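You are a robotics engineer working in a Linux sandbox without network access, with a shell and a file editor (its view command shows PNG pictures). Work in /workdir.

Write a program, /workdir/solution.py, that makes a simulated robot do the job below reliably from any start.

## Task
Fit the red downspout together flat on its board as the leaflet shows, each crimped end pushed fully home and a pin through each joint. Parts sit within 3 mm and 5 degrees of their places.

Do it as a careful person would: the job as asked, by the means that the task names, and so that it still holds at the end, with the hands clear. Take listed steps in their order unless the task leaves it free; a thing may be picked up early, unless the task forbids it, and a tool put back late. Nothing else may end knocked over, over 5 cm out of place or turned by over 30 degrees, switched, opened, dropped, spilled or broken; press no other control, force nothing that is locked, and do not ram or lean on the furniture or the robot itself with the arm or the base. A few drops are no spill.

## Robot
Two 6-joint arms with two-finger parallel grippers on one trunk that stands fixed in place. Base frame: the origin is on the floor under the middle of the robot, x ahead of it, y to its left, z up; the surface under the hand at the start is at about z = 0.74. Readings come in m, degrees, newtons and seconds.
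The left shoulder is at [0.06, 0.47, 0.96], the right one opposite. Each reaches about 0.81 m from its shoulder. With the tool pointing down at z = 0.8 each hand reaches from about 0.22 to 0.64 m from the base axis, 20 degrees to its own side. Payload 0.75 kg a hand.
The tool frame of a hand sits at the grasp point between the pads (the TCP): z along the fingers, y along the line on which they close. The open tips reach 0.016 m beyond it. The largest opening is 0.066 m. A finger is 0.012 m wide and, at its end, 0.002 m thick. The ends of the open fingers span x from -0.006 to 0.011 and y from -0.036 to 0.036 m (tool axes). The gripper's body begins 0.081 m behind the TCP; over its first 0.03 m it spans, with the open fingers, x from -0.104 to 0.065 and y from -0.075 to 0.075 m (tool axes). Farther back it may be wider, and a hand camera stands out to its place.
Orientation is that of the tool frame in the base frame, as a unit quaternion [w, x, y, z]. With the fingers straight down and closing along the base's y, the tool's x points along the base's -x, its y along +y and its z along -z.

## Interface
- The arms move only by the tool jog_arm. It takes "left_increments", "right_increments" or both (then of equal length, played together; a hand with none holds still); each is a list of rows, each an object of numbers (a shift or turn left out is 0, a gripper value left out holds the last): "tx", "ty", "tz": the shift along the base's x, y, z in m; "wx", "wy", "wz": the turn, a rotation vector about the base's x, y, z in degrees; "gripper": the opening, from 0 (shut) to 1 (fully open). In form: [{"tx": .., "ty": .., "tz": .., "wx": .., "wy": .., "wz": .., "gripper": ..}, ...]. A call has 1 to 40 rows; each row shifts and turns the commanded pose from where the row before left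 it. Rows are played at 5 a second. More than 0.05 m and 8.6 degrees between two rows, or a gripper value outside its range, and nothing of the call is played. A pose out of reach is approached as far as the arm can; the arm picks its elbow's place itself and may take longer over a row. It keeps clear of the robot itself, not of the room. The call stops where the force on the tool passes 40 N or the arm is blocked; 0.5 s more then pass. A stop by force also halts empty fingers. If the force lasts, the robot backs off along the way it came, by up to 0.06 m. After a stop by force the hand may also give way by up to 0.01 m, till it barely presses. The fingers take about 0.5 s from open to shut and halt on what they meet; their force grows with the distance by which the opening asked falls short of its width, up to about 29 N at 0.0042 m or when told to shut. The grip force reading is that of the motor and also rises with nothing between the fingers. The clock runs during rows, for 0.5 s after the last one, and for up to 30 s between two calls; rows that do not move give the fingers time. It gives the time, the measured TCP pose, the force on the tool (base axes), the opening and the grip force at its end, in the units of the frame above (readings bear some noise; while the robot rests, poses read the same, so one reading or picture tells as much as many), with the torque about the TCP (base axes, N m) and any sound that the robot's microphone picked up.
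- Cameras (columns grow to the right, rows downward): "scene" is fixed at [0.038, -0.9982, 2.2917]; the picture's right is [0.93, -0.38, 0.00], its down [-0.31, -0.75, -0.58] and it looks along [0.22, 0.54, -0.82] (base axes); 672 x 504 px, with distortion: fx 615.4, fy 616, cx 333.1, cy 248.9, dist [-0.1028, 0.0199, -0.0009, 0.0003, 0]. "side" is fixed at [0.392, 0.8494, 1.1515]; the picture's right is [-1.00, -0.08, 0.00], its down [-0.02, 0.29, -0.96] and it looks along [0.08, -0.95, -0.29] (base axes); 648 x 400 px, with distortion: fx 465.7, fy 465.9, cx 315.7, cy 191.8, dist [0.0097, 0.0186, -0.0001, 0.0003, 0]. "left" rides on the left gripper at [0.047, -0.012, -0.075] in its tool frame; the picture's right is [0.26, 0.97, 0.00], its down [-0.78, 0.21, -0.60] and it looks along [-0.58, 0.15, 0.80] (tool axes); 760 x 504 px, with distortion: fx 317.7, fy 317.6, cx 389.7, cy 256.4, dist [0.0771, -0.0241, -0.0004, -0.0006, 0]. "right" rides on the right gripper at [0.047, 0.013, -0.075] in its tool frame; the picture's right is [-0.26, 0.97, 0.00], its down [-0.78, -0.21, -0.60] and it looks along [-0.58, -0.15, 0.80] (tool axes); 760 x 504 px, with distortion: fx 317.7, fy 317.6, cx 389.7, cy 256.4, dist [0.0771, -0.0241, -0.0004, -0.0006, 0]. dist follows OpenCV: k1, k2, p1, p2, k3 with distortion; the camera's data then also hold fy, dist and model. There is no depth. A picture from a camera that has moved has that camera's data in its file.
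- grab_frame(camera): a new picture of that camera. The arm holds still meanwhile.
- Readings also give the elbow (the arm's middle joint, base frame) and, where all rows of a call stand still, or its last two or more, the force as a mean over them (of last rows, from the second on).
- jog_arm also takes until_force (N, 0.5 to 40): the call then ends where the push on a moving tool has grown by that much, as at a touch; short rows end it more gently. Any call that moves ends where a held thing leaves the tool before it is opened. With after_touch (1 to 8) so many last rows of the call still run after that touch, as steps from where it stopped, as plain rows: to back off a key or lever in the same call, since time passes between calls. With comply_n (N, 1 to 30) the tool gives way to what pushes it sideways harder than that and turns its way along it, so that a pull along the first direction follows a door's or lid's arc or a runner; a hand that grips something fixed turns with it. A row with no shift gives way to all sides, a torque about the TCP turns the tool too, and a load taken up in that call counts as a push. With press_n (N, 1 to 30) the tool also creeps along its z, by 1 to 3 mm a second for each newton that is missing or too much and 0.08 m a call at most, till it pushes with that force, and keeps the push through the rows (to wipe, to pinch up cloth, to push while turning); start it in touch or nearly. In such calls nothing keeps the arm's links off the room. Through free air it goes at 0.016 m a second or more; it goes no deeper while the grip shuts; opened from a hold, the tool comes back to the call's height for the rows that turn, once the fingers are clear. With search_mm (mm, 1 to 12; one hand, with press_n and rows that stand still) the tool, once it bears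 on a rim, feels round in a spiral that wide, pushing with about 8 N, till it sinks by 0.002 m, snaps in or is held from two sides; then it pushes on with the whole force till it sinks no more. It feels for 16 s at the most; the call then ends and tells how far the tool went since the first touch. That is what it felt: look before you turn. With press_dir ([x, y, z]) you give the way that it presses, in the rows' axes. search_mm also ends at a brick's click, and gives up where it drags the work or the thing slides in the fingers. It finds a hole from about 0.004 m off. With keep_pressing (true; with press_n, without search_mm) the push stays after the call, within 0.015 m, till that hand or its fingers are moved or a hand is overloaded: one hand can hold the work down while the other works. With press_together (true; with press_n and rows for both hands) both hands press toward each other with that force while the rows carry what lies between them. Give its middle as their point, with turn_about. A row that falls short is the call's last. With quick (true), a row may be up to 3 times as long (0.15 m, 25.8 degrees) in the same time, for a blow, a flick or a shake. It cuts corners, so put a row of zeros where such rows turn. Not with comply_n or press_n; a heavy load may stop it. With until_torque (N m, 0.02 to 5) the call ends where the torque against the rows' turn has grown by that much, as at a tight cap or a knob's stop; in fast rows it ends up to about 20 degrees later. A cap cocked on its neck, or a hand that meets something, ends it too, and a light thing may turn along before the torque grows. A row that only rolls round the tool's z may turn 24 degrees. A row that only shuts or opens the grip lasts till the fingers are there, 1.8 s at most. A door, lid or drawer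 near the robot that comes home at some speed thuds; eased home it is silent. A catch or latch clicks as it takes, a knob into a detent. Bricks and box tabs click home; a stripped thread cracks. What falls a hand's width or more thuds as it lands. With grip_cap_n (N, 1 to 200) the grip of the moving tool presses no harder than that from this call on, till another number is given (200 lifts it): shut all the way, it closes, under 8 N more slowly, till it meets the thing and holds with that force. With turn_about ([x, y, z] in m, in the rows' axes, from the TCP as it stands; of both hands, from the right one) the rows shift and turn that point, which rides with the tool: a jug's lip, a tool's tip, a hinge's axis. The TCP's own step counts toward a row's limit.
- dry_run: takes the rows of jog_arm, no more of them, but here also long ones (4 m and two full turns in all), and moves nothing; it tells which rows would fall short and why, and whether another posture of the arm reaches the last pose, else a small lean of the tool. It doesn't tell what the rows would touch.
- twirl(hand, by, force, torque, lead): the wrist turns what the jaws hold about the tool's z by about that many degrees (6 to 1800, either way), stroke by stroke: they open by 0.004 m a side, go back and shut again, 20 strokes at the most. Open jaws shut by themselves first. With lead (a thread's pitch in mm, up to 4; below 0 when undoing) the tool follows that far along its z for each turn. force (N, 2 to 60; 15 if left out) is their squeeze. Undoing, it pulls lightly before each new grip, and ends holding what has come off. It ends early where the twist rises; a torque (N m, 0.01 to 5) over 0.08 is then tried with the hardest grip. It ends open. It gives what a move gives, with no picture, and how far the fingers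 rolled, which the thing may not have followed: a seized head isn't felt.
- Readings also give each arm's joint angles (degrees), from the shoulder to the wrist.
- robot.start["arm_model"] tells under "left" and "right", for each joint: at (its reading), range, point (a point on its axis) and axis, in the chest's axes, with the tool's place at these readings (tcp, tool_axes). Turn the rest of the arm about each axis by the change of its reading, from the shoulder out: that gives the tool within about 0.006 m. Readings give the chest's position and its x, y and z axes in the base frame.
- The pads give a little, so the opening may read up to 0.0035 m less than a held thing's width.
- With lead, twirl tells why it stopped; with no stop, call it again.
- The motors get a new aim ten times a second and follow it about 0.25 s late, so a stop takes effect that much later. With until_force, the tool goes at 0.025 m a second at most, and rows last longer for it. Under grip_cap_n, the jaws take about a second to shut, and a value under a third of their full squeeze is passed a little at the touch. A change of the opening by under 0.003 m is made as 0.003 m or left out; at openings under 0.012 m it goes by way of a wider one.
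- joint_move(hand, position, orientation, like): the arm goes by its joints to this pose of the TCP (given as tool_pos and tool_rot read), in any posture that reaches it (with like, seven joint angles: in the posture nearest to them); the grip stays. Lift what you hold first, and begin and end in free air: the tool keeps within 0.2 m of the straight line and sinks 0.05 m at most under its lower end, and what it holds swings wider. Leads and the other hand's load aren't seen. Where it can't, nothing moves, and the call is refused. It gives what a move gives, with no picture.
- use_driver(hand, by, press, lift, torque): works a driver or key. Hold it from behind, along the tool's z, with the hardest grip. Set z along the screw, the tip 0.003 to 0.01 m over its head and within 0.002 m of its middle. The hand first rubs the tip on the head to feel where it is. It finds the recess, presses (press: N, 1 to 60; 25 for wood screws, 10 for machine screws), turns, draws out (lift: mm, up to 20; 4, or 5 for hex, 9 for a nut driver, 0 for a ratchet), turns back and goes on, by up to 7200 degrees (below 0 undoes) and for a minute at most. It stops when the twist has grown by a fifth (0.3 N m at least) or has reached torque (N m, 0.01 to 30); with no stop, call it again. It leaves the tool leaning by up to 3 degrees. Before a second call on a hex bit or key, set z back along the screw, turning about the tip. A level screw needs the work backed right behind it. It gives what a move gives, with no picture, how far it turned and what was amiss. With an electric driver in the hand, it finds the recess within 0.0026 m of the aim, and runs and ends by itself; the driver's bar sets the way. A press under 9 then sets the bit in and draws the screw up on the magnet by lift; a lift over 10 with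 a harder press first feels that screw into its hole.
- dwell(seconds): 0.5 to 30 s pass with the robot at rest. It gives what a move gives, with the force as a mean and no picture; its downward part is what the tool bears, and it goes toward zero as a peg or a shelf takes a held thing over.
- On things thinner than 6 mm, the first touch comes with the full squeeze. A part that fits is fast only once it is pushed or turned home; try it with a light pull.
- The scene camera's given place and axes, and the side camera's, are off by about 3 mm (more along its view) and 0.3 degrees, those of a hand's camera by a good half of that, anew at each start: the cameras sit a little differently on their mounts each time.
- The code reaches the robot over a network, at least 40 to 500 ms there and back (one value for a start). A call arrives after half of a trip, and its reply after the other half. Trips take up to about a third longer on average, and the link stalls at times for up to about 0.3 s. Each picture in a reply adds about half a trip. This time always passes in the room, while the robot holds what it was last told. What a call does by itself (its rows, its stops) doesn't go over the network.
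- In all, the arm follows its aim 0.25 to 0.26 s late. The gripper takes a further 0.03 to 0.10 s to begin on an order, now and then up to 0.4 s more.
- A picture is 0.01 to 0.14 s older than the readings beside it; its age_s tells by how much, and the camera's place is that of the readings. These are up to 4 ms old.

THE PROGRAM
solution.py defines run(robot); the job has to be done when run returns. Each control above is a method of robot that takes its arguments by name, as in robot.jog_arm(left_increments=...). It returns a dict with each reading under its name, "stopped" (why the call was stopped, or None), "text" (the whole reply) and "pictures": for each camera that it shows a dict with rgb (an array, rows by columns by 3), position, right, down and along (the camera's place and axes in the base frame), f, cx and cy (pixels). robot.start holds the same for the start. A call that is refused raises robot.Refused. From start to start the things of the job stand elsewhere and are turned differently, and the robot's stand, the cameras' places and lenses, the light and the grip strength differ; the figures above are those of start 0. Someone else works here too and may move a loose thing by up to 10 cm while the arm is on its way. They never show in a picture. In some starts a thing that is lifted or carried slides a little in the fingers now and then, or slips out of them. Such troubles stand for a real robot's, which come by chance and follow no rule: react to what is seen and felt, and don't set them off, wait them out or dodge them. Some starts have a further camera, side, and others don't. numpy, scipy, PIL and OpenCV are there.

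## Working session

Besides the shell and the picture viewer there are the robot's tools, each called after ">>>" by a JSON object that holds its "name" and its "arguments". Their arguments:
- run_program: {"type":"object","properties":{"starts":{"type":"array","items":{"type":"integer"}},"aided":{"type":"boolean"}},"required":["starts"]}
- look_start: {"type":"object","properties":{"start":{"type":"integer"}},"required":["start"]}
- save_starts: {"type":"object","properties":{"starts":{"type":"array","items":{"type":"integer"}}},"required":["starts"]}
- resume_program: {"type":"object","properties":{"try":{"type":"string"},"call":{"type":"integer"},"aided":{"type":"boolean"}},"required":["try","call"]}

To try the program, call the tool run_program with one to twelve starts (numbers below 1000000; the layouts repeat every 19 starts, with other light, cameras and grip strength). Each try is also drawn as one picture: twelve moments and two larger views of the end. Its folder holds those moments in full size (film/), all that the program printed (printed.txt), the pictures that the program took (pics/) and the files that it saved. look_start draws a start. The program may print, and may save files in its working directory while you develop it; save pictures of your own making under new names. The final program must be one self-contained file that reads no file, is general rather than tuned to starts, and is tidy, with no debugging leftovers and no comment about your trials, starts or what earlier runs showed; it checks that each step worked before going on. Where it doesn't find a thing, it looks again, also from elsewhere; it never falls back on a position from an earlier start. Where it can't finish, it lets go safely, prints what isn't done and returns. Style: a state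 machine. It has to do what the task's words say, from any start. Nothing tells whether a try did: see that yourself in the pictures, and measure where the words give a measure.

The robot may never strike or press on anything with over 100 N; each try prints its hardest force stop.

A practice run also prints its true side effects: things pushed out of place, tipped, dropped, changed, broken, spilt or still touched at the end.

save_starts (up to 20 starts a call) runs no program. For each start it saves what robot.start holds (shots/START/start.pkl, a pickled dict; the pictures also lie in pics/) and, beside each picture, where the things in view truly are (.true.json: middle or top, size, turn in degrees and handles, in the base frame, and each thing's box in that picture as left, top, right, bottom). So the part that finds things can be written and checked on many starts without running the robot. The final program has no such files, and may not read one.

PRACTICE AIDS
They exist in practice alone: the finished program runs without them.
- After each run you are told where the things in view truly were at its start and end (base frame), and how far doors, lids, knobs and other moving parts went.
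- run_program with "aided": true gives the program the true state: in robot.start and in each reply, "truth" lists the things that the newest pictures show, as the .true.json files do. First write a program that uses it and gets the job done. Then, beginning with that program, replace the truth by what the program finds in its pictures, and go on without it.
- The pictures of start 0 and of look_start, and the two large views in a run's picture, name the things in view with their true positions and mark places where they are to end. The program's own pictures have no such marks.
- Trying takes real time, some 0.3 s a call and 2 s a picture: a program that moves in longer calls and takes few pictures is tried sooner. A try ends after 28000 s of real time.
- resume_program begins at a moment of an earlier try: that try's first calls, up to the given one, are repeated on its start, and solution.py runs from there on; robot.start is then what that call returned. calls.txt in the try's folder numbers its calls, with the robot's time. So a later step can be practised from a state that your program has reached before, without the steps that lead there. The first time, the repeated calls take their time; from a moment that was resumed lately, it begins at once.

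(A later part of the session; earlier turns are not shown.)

View /workdir/tmp/m0.png

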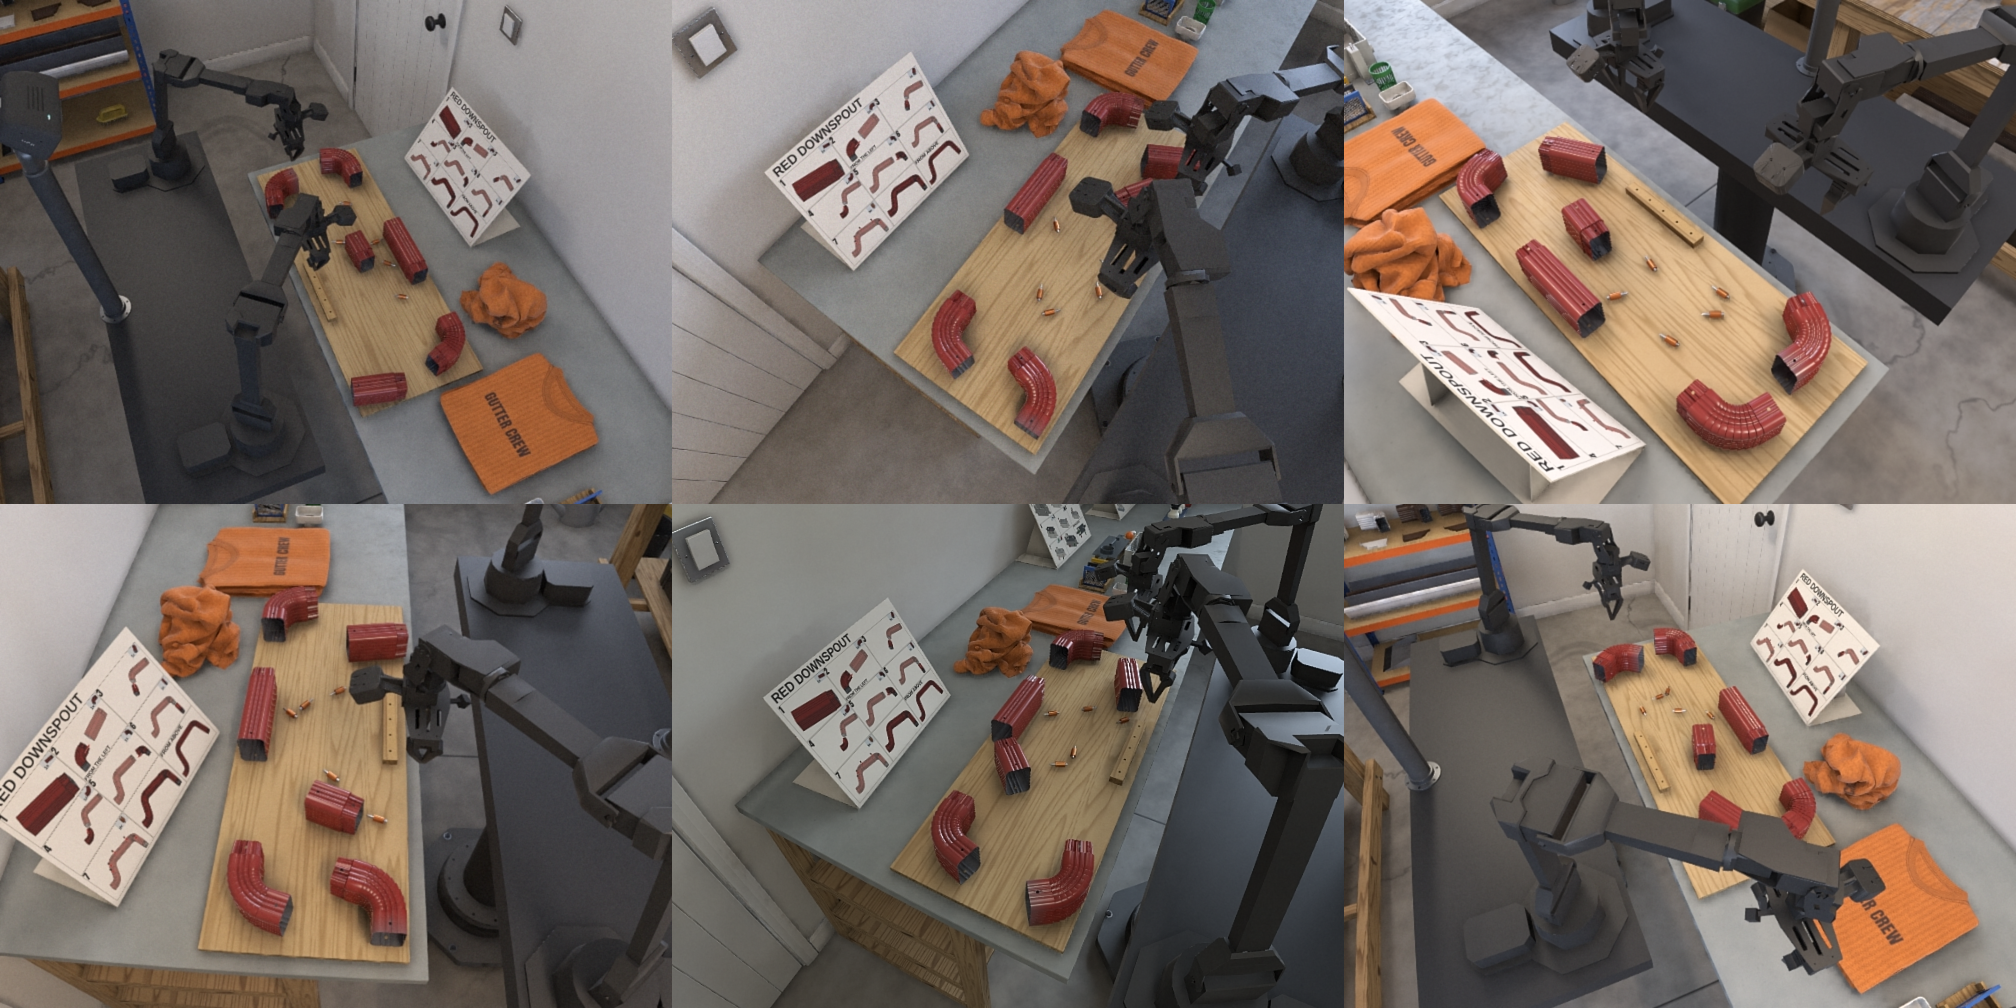

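View /workdir/tmp/m6.png

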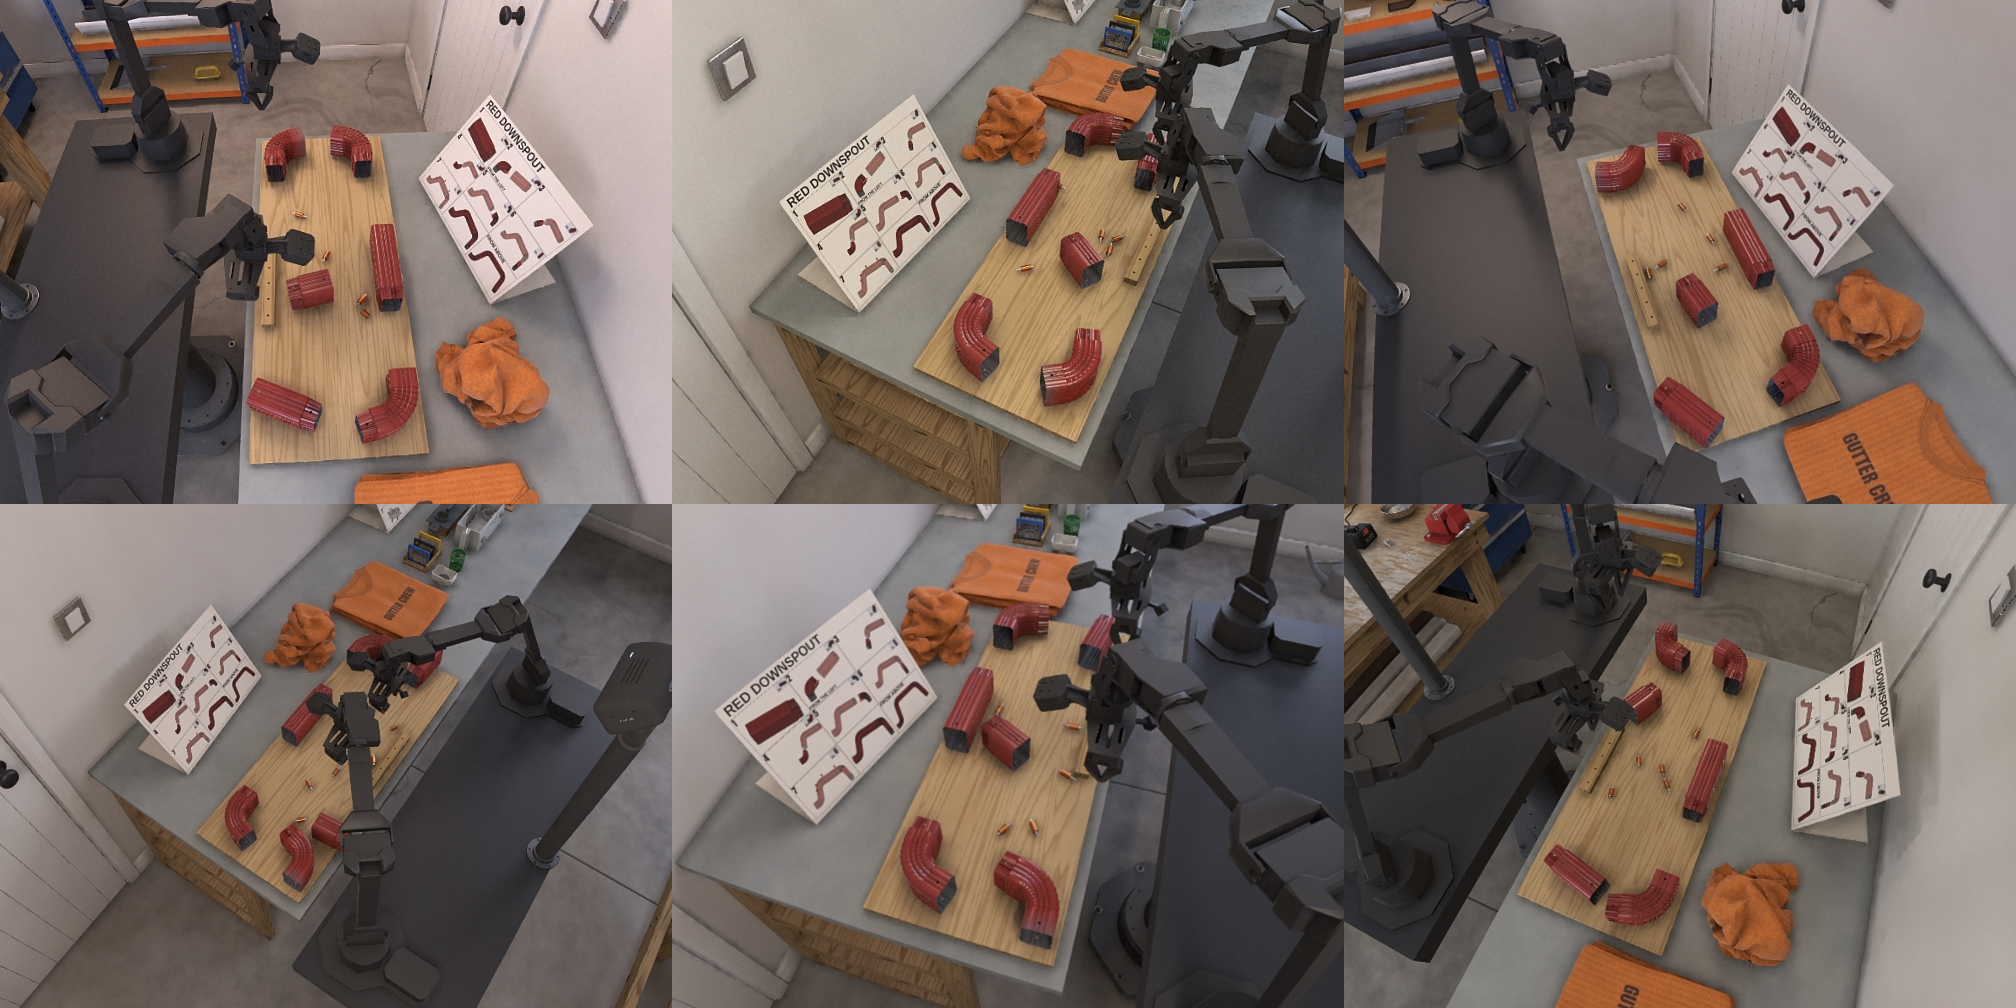

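View /workdir/tmp/m12.png

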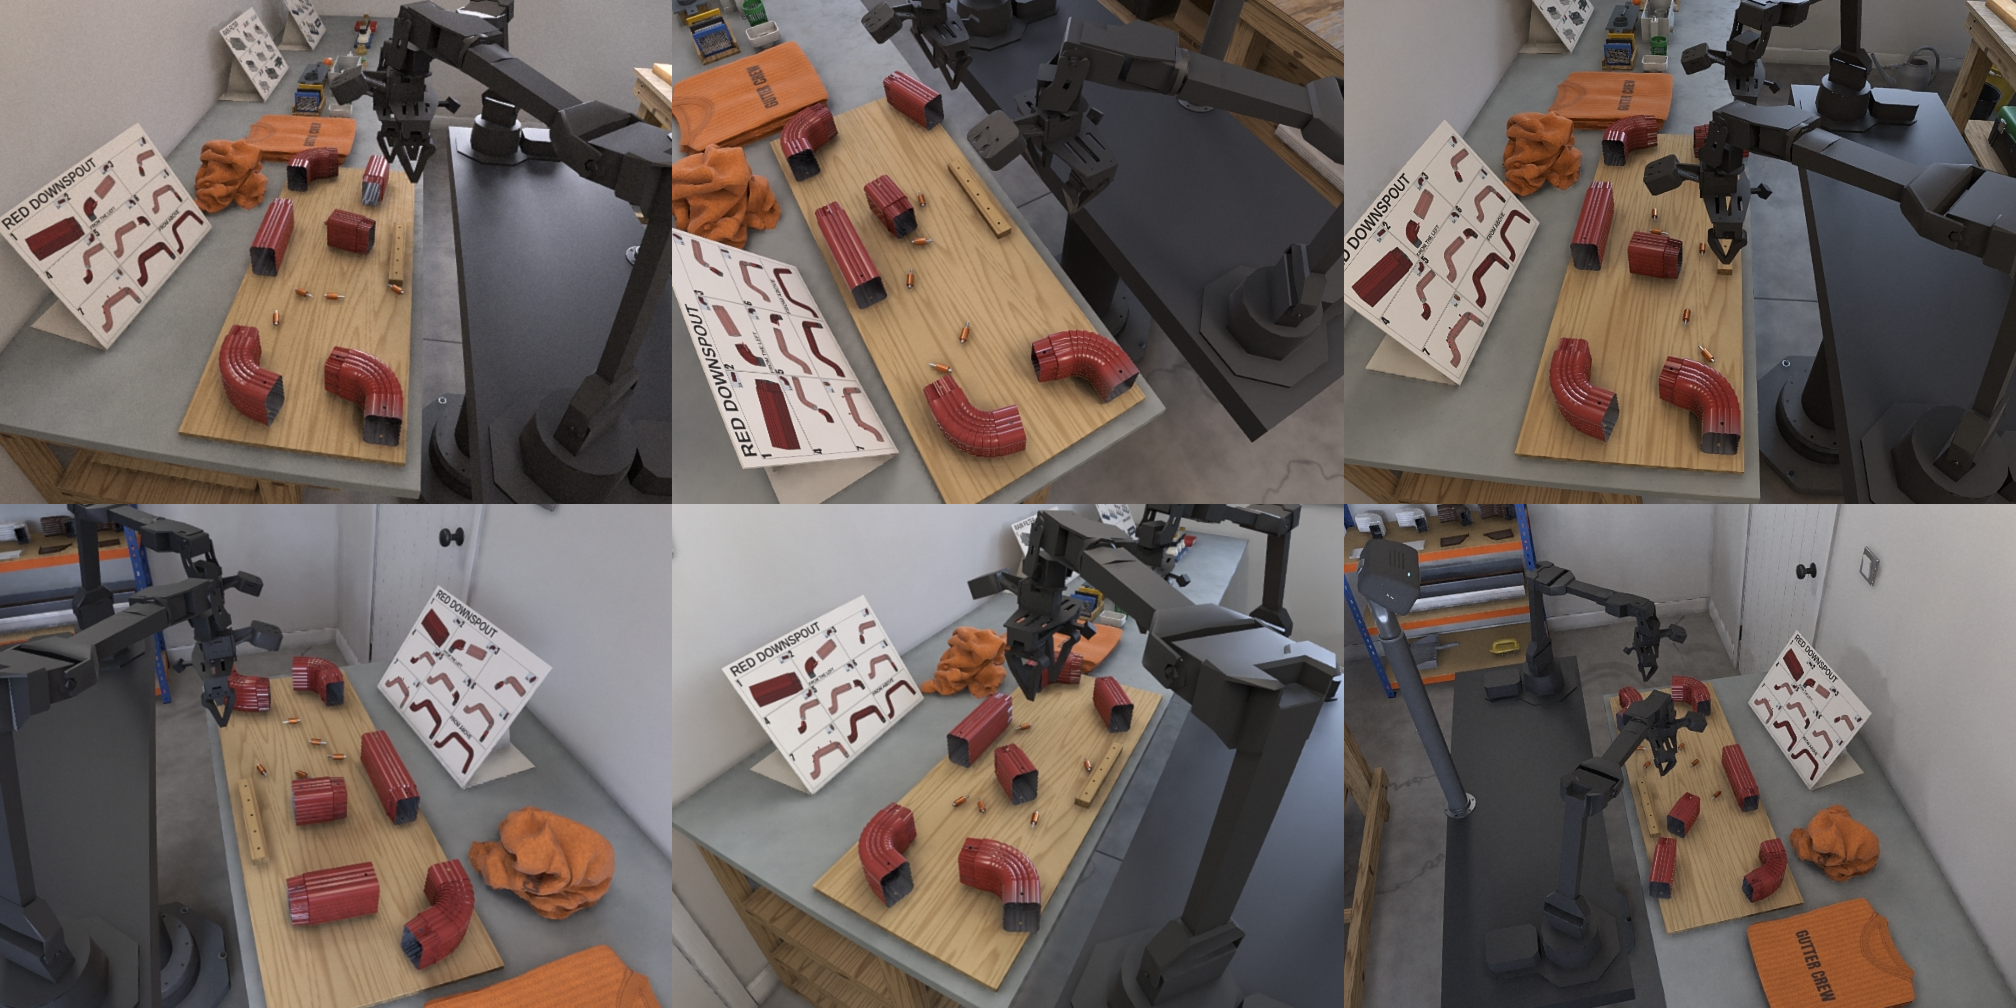

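```bash
cd /workdir; cat > tmp/tr.py <<'E'
import json,glob
for s in range(19):
    seen={}
    for f in sorted(glob.glob(f'shots/{s}/pics/*.true.json')):
        for t in json.load(open(f))['things']:
            seen[(t['name'],tuple(t['centre']))]=t
    print('--',s)
    for k in sorted(seen):
        t=seen[k]; print('  ',t['name'],t['centre'],t['yaw'],t['tilt'], t['size'] if s<2 else '', {a:b for a,b in t.items() if a not in('name','centre','yaw','tilt','size','box','foot_top_z')})
E
python3 tmp/tr.py; python3 - <<'E'
import pickle
from PIL import Image
d=pickle.load(open('/workdir/shots/3/start.pkl','rb'))
im=Image.fromarray(d['pictures']['scene']['rgb']).crop((0,110,240,410)).resize((1200,1500),Image.LANCZOS).rotate(-50,expand=True)
im.save('/workdir/tmp/a.png')
E
```

```text
-- 0
   downspout kit board [0.5, -0.05, 0.755] -90.0 0 [0.9, 0.36, 0.03] {}
   long red pipe [0.635, -0.089, 0.792] -90.0 0 [0.198, 0.057, 0.08] {}
   medium red pipe [0.382, -0.459, 0.792] -14.0 0 [0.138, 0.057, 0.08] {}
   red elbow [0.363, 0.259, 0.792] -176.0 0 [0.13, 0.129, 0.08] {}
   red elbow [0.584, 0.293, 0.792] -15.0 180 [0.13, 0.129, 0.08] {}
   red elbow [0.599, -0.41, 0.792] -90.0 180 [0.13, 0.129, 0.08] {}
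   sheet pin [0.47, 0.039, 0.758] 66.0 90 [0.013, 0.013, 0.042] {}
   sheet pin [0.55, 0.173, 0.758] 60.0 90 [0.013, 0.013, 0.042] {}
   sheet pin [0.566, -0.21, 0.758] 57.0 90 [0.013, 0.013, 0.042] {}
   sheet pin [0.582, -0.093, 0.758] -135.0 90 [0.013, 0.013, 0.042] {}
   sheet pin [0.583, -0.004, 0.758] -89.0 90 [0.013, 0.013, 0.042] {}
   short red pipe [0.508, -0.043, 0.792] -88.0 0 [0.098, 0.057, 0.08] {}
-- 1
   downspout kit board [0.451, 0.007, 0.755] -89.0 0 [0.9, 0.36, 0.03] {}
   long red pipe [0.586, -0.03, 0.792] -89.0 0 [0.198, 0.057, 0.08] {}
   medium red pipe [0.359, -0.297, 0.792] -151.0 0 [0.138, 0.057, 0.08] {}
   red elbow [0.342, 0.366, 0.792] -89.0 0 [0.13, 0.129, 0.08] {}
   red elbow [0.53, 0.352, 0.792] -14.0 180 [0.13, 0.129, 0.08] {}
   red elbow [0.554, -0.352, 0.792] -89.0 180 [0.13, 0.129, 0.08] {}
   sheet pin [0.342, 0.088, 0.758] -138.0 90 [0.013, 0.013, 0.042] {}
   sheet pin [0.356, 0.026, 0.758] -103.0 90 [0.013, 0.013, 0.042] {}
   sheet pin [0.399, 0.192, 0.758] 139.0 90 [0.013, 0.013, 0.042] {}
   sheet pin [0.444, 0.167, 0.758] -156.0 90 [0.013, 0.013, 0.042] {}
   sheet pin [0.509, 0.001, 0.758] -135.0 90 [0.013, 0.013, 0.042] {}
   short red pipe [0.384, -0.143, 0.792] 57.0 0 [0.098, 0.057, 0.08] {}
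-- 2
   downspout kit board [0.5, 0.1, 0.755] -90.0 0  {}
   long red pipe [0.635, 0.061, 0.792] -90.0 0  {}
   medium red pipe [0.412, -0.19, 0.792] -61.0 0  {}
   red elbow [0.396, 0.441, 0.792] 169.0 0  {}
   red elbow [0.584, 0.443, 0.792] -15.0 180  {}
   red elbow [0.599, -0.26, 0.792] -90.0 180  {}
   sheet pin [0.408, 0.264, 0.758] -172.0 90  {}
   sheet pin [0.454, 0.288, 0.758] -133.0 90  {}
   sheet pin [0.46, 0.122, 0.758] 168.0 90  {}
   sheet pin [0.549, 0.27, 0.758] -166.0 90  {}
   sheet pin [0.556, 0.134, 0.758] 63.0 90  {}
   short red pipe [0.512, -0.007, 0.792] 83.0 0  {}
-- 3
   downspout adapter [0.59, -0.885, 0.761] -90.0 0  {}
   downspout kit board [0.503, -0.044, 0.755] -91.0 0  {}
   long red pipe [0.637, -0.084, 0.792] -91.0 0  {}
   medium red pipe [0.387, -0.31, 0.792] -172.0 0  {}
   red elbow [0.403, 0.317, 0.792] -91.0 0  {}
   red elbow [0.59, 0.299, 0.792] -16.0 180  {}
   red elbow [0.597, -0.405, 0.792] -91.0 180  {}
   sheet pin [0.385, 0.141, 0.758] -107.0 90  {}
   sheet pin [0.474, -0.18, 0.758] -57.0 90  {}
   sheet pin [0.478, 0.046, 0.758] -128.0 90  {}
   sheet pin [0.541, -0.14, 0.758] 139.0 90  {}
   sheet pin [0.576, -0.113, 0.758] -127.0 90  {}
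   short red pipe [0.465, 0.141, 0.792] 160.0 0  {}
-- 4
   downspout kit board [0.45, 0.0, 0.755] -90.0 0  {}
   long red pipe [0.585, -0.039, 0.792] -90.0 0  {}
   medium red pipe [0.375, -0.263, 0.792] -69.0 0  {}
   red elbow [0.319, 0.348, 0.792] -147.0 0  {}
   red elbow [0.534, 0.343, 0.792] -15.0 180  {}
   red elbow [0.549, -0.36, 0.792] -90.0 180  {}
   sheet pin [0.349, -0.152, 0.758] -39.0 90  {}
   sheet pin [0.422, 0.006, 0.758] -167.0 90  {}
   sheet pin [0.44, 0.06, 0.758] -65.0 90  {}
   sheet pin [0.441, -0.159, 0.758] 129.0 90  {}
   sheet pin [0.523, -0.095, 0.758] -52.0 90  {}
   short red pipe [0.522, 0.139, 0.792] -46.0 0  {}
-- 5
   downspout adapter [0.59, -0.885, 0.761] -90.0 0  {}
   downspout kit board [0.5, -0.05, 0.755] -90.0 0  {}
   long red pipe [0.635, -0.089, 0.792] -90.0 0  {}
   medium red pipe [0.454, -0.368, 0.792] -61.0 0  {}
   red elbow [0.384, 0.283, 0.792] 143.0 0  {}
   red elbow [0.584, 0.293, 0.792] -15.0 180  {}
   red elbow [0.599, -0.41, 0.792] -90.0 180  {}
   sheet pin [0.397, 0.08, 0.758] -178.0 90  {}
   sheet pin [0.458, 0.122, 0.758] 96.0 90  {}
   sheet pin [0.497, 0.138, 0.758] -32.0 90  {}
   sheet pin [0.498, 0.043, 0.758] -113.0 90  {}
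   sheet pin [0.573, -0.005, 0.758] 11.0 90  {}
   short red pipe [0.492, -0.141, 0.792] -108.0 0  {}
-- 6
   downspout kit board [0.497, 0.111, 0.755] -90.0 0  {}
   long red pipe [0.632, 0.072, 0.792] -90.0 0  {}
   medium red pipe [0.394, -0.237, 0.792] -23.0 0  {}
   red elbow [0.389, 0.452, 0.792] -165.0 0  {}
   red elbow [0.581, 0.455, 0.792] -15.0 180  {}
   red elbow [0.596, -0.249, 0.792] -90.0 180  {}
   sheet pin [0.408, 0.199, 0.758] -104.0 90  {}
   sheet pin [0.43, 0.263, 0.758] -109.0 90  {}
   sheet pin [0.491, 0.13, 0.758] 152.0 90  {}
   sheet pin [0.568, 0.003, 0.759] 136.0 90  {}
   sheet pin [0.572, -0.027, 0.758] 44.0 90  {}
   short red pipe [0.45, 0.02, 0.792] -168.0 0  {}
-- 7
   downspout kit board [0.45, 0.0, 0.755] -90.0 0  {}
   long red pipe [0.585, -0.039, 0.792] -90.0 0  {}
   medium red pipe [0.382, -0.315, 0.792] 96.0 0  {}
   red elbow [0.335, 0.324, 0.792] -146.0 0  {}
   red elbow [0.534, 0.343, 0.792] -15.0 180  {}
   red elbow [0.549, -0.36, 0.792] -90.0 180  {}
   sheet pin [0.373, -0.061, 0.758] 140.0 90  {}
   sheet pin [0.38, -0.019, 0.758] -171.0 90  {}
   sheet pin [0.412, -0.049, 0.758] 12.0 90  {}
   sheet pin [0.535, 0.123, 0.758] -48.0 90  {}
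   sheet pin [0.571, -0.162, 0.758] 81.0 90  {}
   short red pipe [0.423, 0.067, 0.792] -36.0 0  {}
-- 8
   downspout adapter [0.59, -0.885, 0.761] -90.0 0  {}
   downspout kit board [0.5, -0.05, 0.755] -90.0 0  {}
   long red pipe [0.635, -0.089, 0.792] -90.0 0  {}
   medium red pipe [0.358, -0.433, 0.792] 122.0 0  {}
   red elbow [0.407, 0.292, 0.792] -19.0 0  {}
   red elbow [0.584, 0.293, 0.792] -15.0 180  {}
   red elbow [0.599, -0.41, 0.792] -90.0 180  {}
   sheet pin [0.385, -0.055, 0.758] -6.0 90  {}
   sheet pin [0.421, -0.044, 0.758] 113.0 90  {}
   sheet pin [0.534, 0.121, 0.758] -165.0 90  {}
   sheet pin [0.56, -0.1, 0.758] 101.0 90  {}
   sheet pin [0.568, -0.009, 0.758] -173.0 90  {}
   short red pipe [0.461, -0.189, 0.792] 103.0 0  {}
-- 9
   downspout kit board [0.45, 0.0, 0.755] -90.0 0  {}
   long red pipe [0.585, -0.039, 0.792] -90.0 0  {}
   medium red pipe [0.385, -0.401, 0.792] 87.0 0  {}
   red elbow [0.346, 0.36, 0.792] -90.0 0  {}
   red elbow [0.534, 0.343, 0.792] -15.0 180  {}
   red elbow [0.549, -0.36, 0.792] -90.0 180  {}
   sheet pin [0.343, -0.033, 0.758] -144.0 90  {}
   sheet pin [0.349, -0.167, 0.758] 157.0 90  {}
   sheet pin [0.41, 0.256, 0.758] -44.0 90  {}
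   sheet pin [0.411, 0.062, 0.758] -178.0 90  {}
   sheet pin [0.45, 0.147, 0.758] 61.0 90  {}
   short red pipe [0.302, 0.247, 0.792] -175.0 0  {}
-- 10
   downspout kit board [0.5, -0.05, 0.755] -90.0 0  {}
   long red pipe [0.635, -0.089, 0.792] -90.0 0  {}
   medium red pipe [0.395, -0.402, 0.792] -100.0 0  {}
   red elbow [0.396, 0.31, 0.792] -90.0 0  {}
   red elbow [0.584, 0.293, 0.792] -15.0 180  {}
   red elbow [0.599, -0.41, 0.792] -90.0 180  {}
   sheet pin [0.384, 0.008, 0.758] 70.0 90  {}
   sheet pin [0.405, -0.129, 0.758] -88.0 90  {}
   sheet pin [0.419, 0.154, 0.758] 36.0 90  {}
   sheet pin [0.475, 0.169, 0.758] 151.0 90  {}
   sheet pin [0.579, -0.134, 0.758] 175.0 90  {}
   short red pipe [0.531, -0.015, 0.792] -29.0 0  {}
-- 11
   downspout kit board [0.45, 0.05, 0.755] -90.0 0  {}
   long red pipe [0.585, 0.011, 0.792] -90.0 0  {}
   medium red pipe [0.392, -0.313, 0.792] 165.0 0  {}
   red elbow [0.346, 0.41, 0.792] -90.0 0  {}
   red elbow [0.534, 0.393, 0.792] -15.0 180  {}
   red elbow [0.549, -0.31, 0.792] -90.0 180  {}
   sheet pin [0.368, -0.085, 0.758] 12.0 90  {}
   sheet pin [0.396, 0.025, 0.758] 27.0 90  {}
   sheet pin [0.467, 0.017, 0.758] -152.0 90  {}
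   sheet pin [0.495, -0.02, 0.758] -140.0 90  {}
   sheet pin [0.513, 0.162, 0.758] -8.0 90  {}
   short red pipe [0.346, 0.181, 0.792] 65.0 0  {}
-- 12
   downspout kit board [0.45, 0.0, 0.755] -90.0 0  {}
   long red pipe [0.585, -0.039, 0.792] -90.0 0  {}
   medium red pipe [0.377, -0.313, 0.792] 85.0 0  {}
   red elbow [0.346, 0.36, 0.792] -90.0 0  {}
   red elbow [0.534, 0.343, 0.792] -15.0 180  {}
   red elbow [0.549, -0.36, 0.792] -90.0 180  {}
   sheet pin [0.305, 0.068, 0.758] -126.0 90  {}
   sheet pin [0.426, 0.109, 0.758] 92.0 90  {}
   sheet pin [0.47, -0.144, 0.758] 66.0 90  {}
   sheet pin [0.49, 0.108, 0.758] 67.0 90  {}
   sheet pin [0.531, 0.183, 0.758] -167.0 90  {}
   short red pipe [0.413, -0.073, 0.792] 164.0 0  {}
-- 13
   downspout kit board [0.453, 0.006, 0.755] -89.0 0  {}
   long red pipe [0.588, -0.031, 0.792] -89.0 0  {}
   medium red pipe [0.311, -0.355, 0.792] -71.0 0  {}
   red elbow [0.344, 0.365, 0.792] -89.0 0  {}
   red elbow [0.532, 0.35, 0.792] -14.0 180  {}
   red elbow [0.556, -0.353, 0.792] -89.0 180  {}
   sheet pin [0.409, -0.107, 0.758] 167.0 90  {}
   sheet pin [0.452, -0.009, 0.758] 65.0 90  {}
   sheet pin [0.47, 0.202, 0.758] 137.0 90  {}
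   sheet pin [0.507, 0.055, 0.758] 151.0 90  {}
   sheet pin [0.538, 0.239, 0.758] -138.0 90  {}
   short red pipe [0.476, -0.089, 0.792] 99.0 0  {}
-- 14
   downspout kit board [0.5, 0.0, 0.755] -90.0 0  {}
   long red pipe [0.635, -0.039, 0.792] -90.0 0  {}
   medium red pipe [0.369, -0.365, 0.792] 8.0 0  {}
   red elbow [0.396, 0.36, 0.792] -90.0 0  {}
   red elbow [0.584, 0.343, 0.792] -15.0 180  {}
   red elbow [0.599, -0.36, 0.792] -90.0 180  {}
   sheet pin [0.387, 0.246, 0.758] -140.0 90  {}
   sheet pin [0.403, -0.01, 0.758] 0.0 90  {}
   sheet pin [0.426, 0.169, 0.758] -5.0 90  {}
   sheet pin [0.5, -0.056, 0.758] 78.0 90  {}
   sheet pin [0.515, -0.111, 0.758] 6.0 90  {}
   short red pipe [0.495, 0.046, 0.792] 171.0 0  {}
-- 15
   downspout kit board [0.5, -0.1, 0.755] -90.0 0  {}
   long red pipe [0.635, -0.139, 0.792] -90.0 0  {}
   medium red pipe [0.452, -0.383, 0.792] 177.0 0  {}
   red elbow [0.396, 0.26, 0.792] -90.0 0  {}
   red elbow [0.584, 0.243, 0.792] -15.0 180  {}
   red elbow [0.599, -0.46, 0.792] -90.0 180  {}
   sheet pin [0.396, -0.02, 0.758] -163.0 90  {}
   sheet pin [0.478, -0.056, 0.758] -135.0 90  {}
   sheet pin [0.491, 0.139, 0.758] 86.0 90  {}
   sheet pin [0.534, 0.045, 0.758] -115.0 90  {}
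   sheet pin [0.56, -0.015, 0.758] 75.0 90  {}
   short red pipe [0.485, -0.169, 0.792] -5.0 0  {}
-- 16
   downspout kit board [0.447, 0.055, 0.755] -90.0 0  {}
   long red pipe [0.582, 0.016, 0.792] -90.0 0  {}
   medium red pipe [0.359, -0.224, 0.792] -52.0 0  {}
   red elbow [0.342, 0.368, 0.792] -62.0 0  {}
   red elbow [0.532, 0.398, 0.792] -15.0 180  {}
   red elbow [0.544, -0.305, 0.792] -90.0 180  {}
   sheet pin [0.338, -0.013, 0.758] -147.0 90  {}
   sheet pin [0.365, 0.191, 0.758] 15.0 90  {}
   sheet pin [0.474, 0.203, 0.758] -137.0 90  {}
   sheet pin [0.515, 0.21, 0.758] 162.0 90  {}
   sheet pin [0.522, -0.072, 0.758] -36.0 90  {}
   short red pipe [0.444, 0.121, 0.792] -38.0 0  {}
-- 17
   downspout kit board [0.452, 0.007, 0.755] -89.0 0  {}
   long red pipe [0.588, -0.03, 0.792] -89.0 0  {}
   medium red pipe [0.308, -0.283, 0.792] 70.0 0  {}
   red elbow [0.316, 0.333, 0.792] 36.0 0  {}
   red elbow [0.529, 0.351, 0.792] -14.0 180  {}
   red elbow [0.558, -0.352, 0.792] -89.0 180  {}
   sheet pin [0.328, 0.185, 0.758] -114.0 90  {}
   sheet pin [0.339, 0.115, 0.758] -45.0 90  {}
   sheet pin [0.457, 0.168, 0.758] -46.0 90  {}
   sheet pin [0.478, 0.085, 0.758] 129.0 90  {}
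   sheet pin [0.51, -0.051, 0.758] 124.0 90  {}
   short red pipe [0.398, -0.125, 0.792] 48.0 0  {}
-- 18
   downspout kit board [0.45, -0.1, 0.755] -90.0 0  {}
   long red pipe [0.585, -0.139, 0.792] -90.0 0  {}
   medium red pipe [0.377, -0.385, 0.792] 154.0 0  {}
   red elbow [0.339, 0.246, 0.792] 115.0 0  {}
   red elbow [0.534, 0.243, 0.792] -15.0 180  {}
   red elbow [0.549, -0.46, 0.792] -90.0 180  {}
   sheet pin [0.421, -0.014, 0.758] 176.0 90  {}
   sheet pin [0.426, -0.217, 0.758] -134.0 90  {}
   sheet pin [0.444, 0.025, 0.758] 43.0 90  {}
   sheet pin [0.524, -0.198, 0.758] 87.0 90  {}
   sheet pin [0.529, -0.024, 0.758] -148.0 90  {}
   short red pipe [0.456, -0.103, 0.792] 96.0 0  {}
```

View /workdir/tmp/a.png

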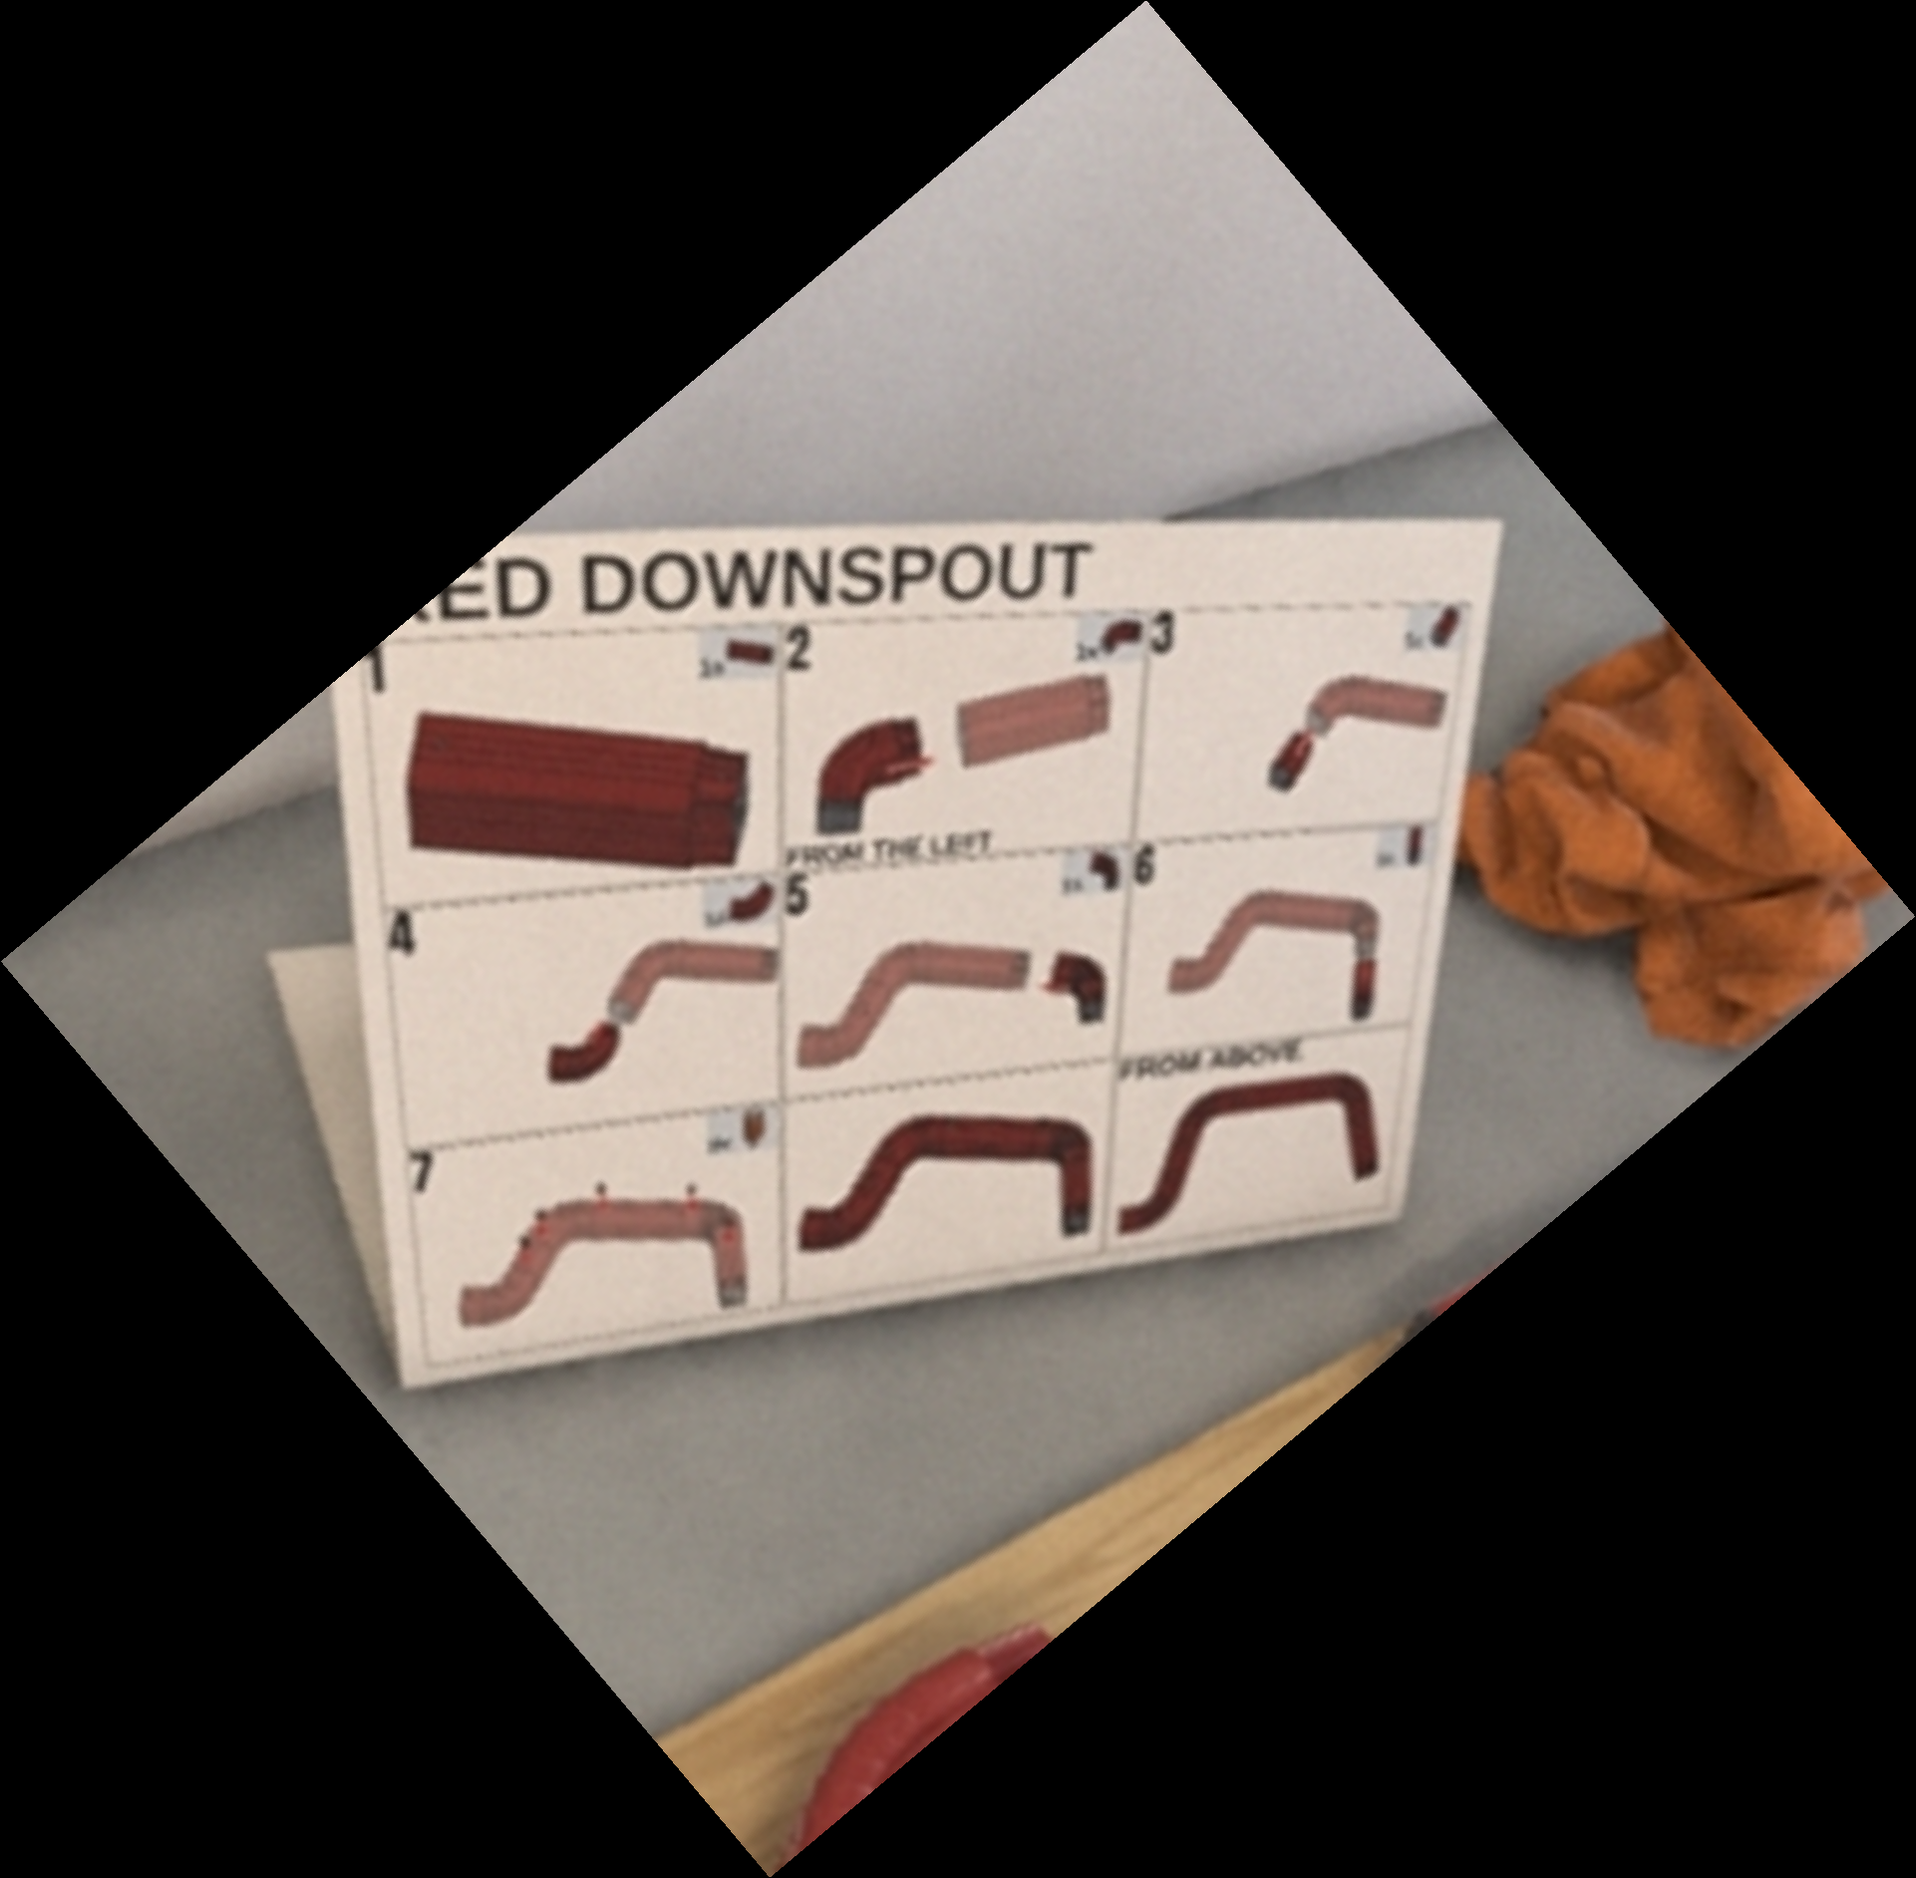

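>>> {"name": "look_start", "arguments": {"start": 2}}

```text
time_s: 0.0
left_tool_pos: [0.3566, 0.3563, 1.0653]
left_tool_rot: [-0.009, 0.001, 1.0, 0.004]
left_force: [0.5, -0.2, -0.6]
left_wrist_torque: [0.0, 0.02, 0.01]
left_width: 0.066
left_gripper_force: 0.1
left_joint angles: [21.0, -7.2, 0.0, 97.2, 0.0, 91.1, 20.9]
left_elbow: [0.08, 0.4619, 1.2651]
right_tool_pos: [0.349, -0.0392, 1.0163]
right_tool_rot: [-0.007, -0.003, 1.0, -0.01]
right_force: [0.3, 0.0, 0.4]
right_wrist_torque: [0.02, 0.02, 0.01]
right_width: 0.066
right_gripper_force: 0.1
right_joint angles: [56.1, 37.0, 0.0, 42.9, 0.1, 101.5, 55.7]
right_elbow: [0.1869, -0.281, 1.1639]
chest position: [-0.0, 0.0, 0.9602]
chest axes: [[1.0, 0.0, 0.0], [0.0, 1.0, 0.0], [0.0, 0.0, 1.0]]
pictures: runs/002_start2/pics/000_scene.png, runs/002_start2/pics/000_right.png, runs/002_start2/pics/000_left.png, runs/002_start2/pics/000_side.png
```

View /workdir/runs/002_start2/pics/000_scene.png

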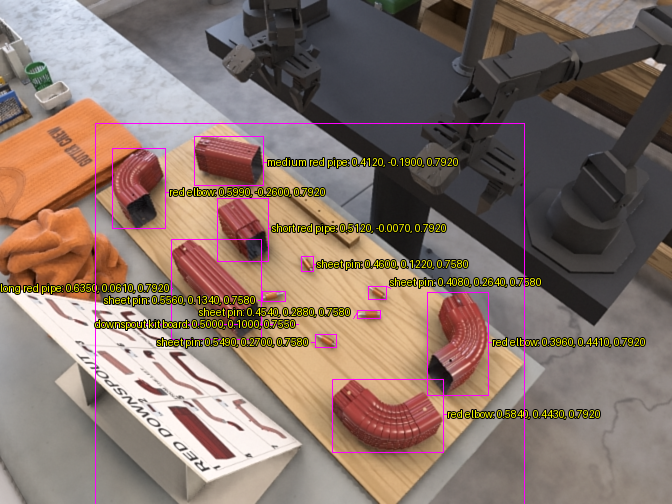

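```bash
cd /workdir; python3 - <<'E'
import pickle
from PIL import Image
M=Image.new('RGB',(1520,1008+504))
for i,s in enumerate([2,4,14]):
    d=pickle.load(open(f'/workdir/shots/{s}/start.pkl','rb'))
    for j,c in enumerate(['left','right']):
        M.paste(Image.fromarray(d['pictures'][c]['rgb']),(j*760,i*504))
M.save('tmp/a.png')
E
```

```text
(no output)
```

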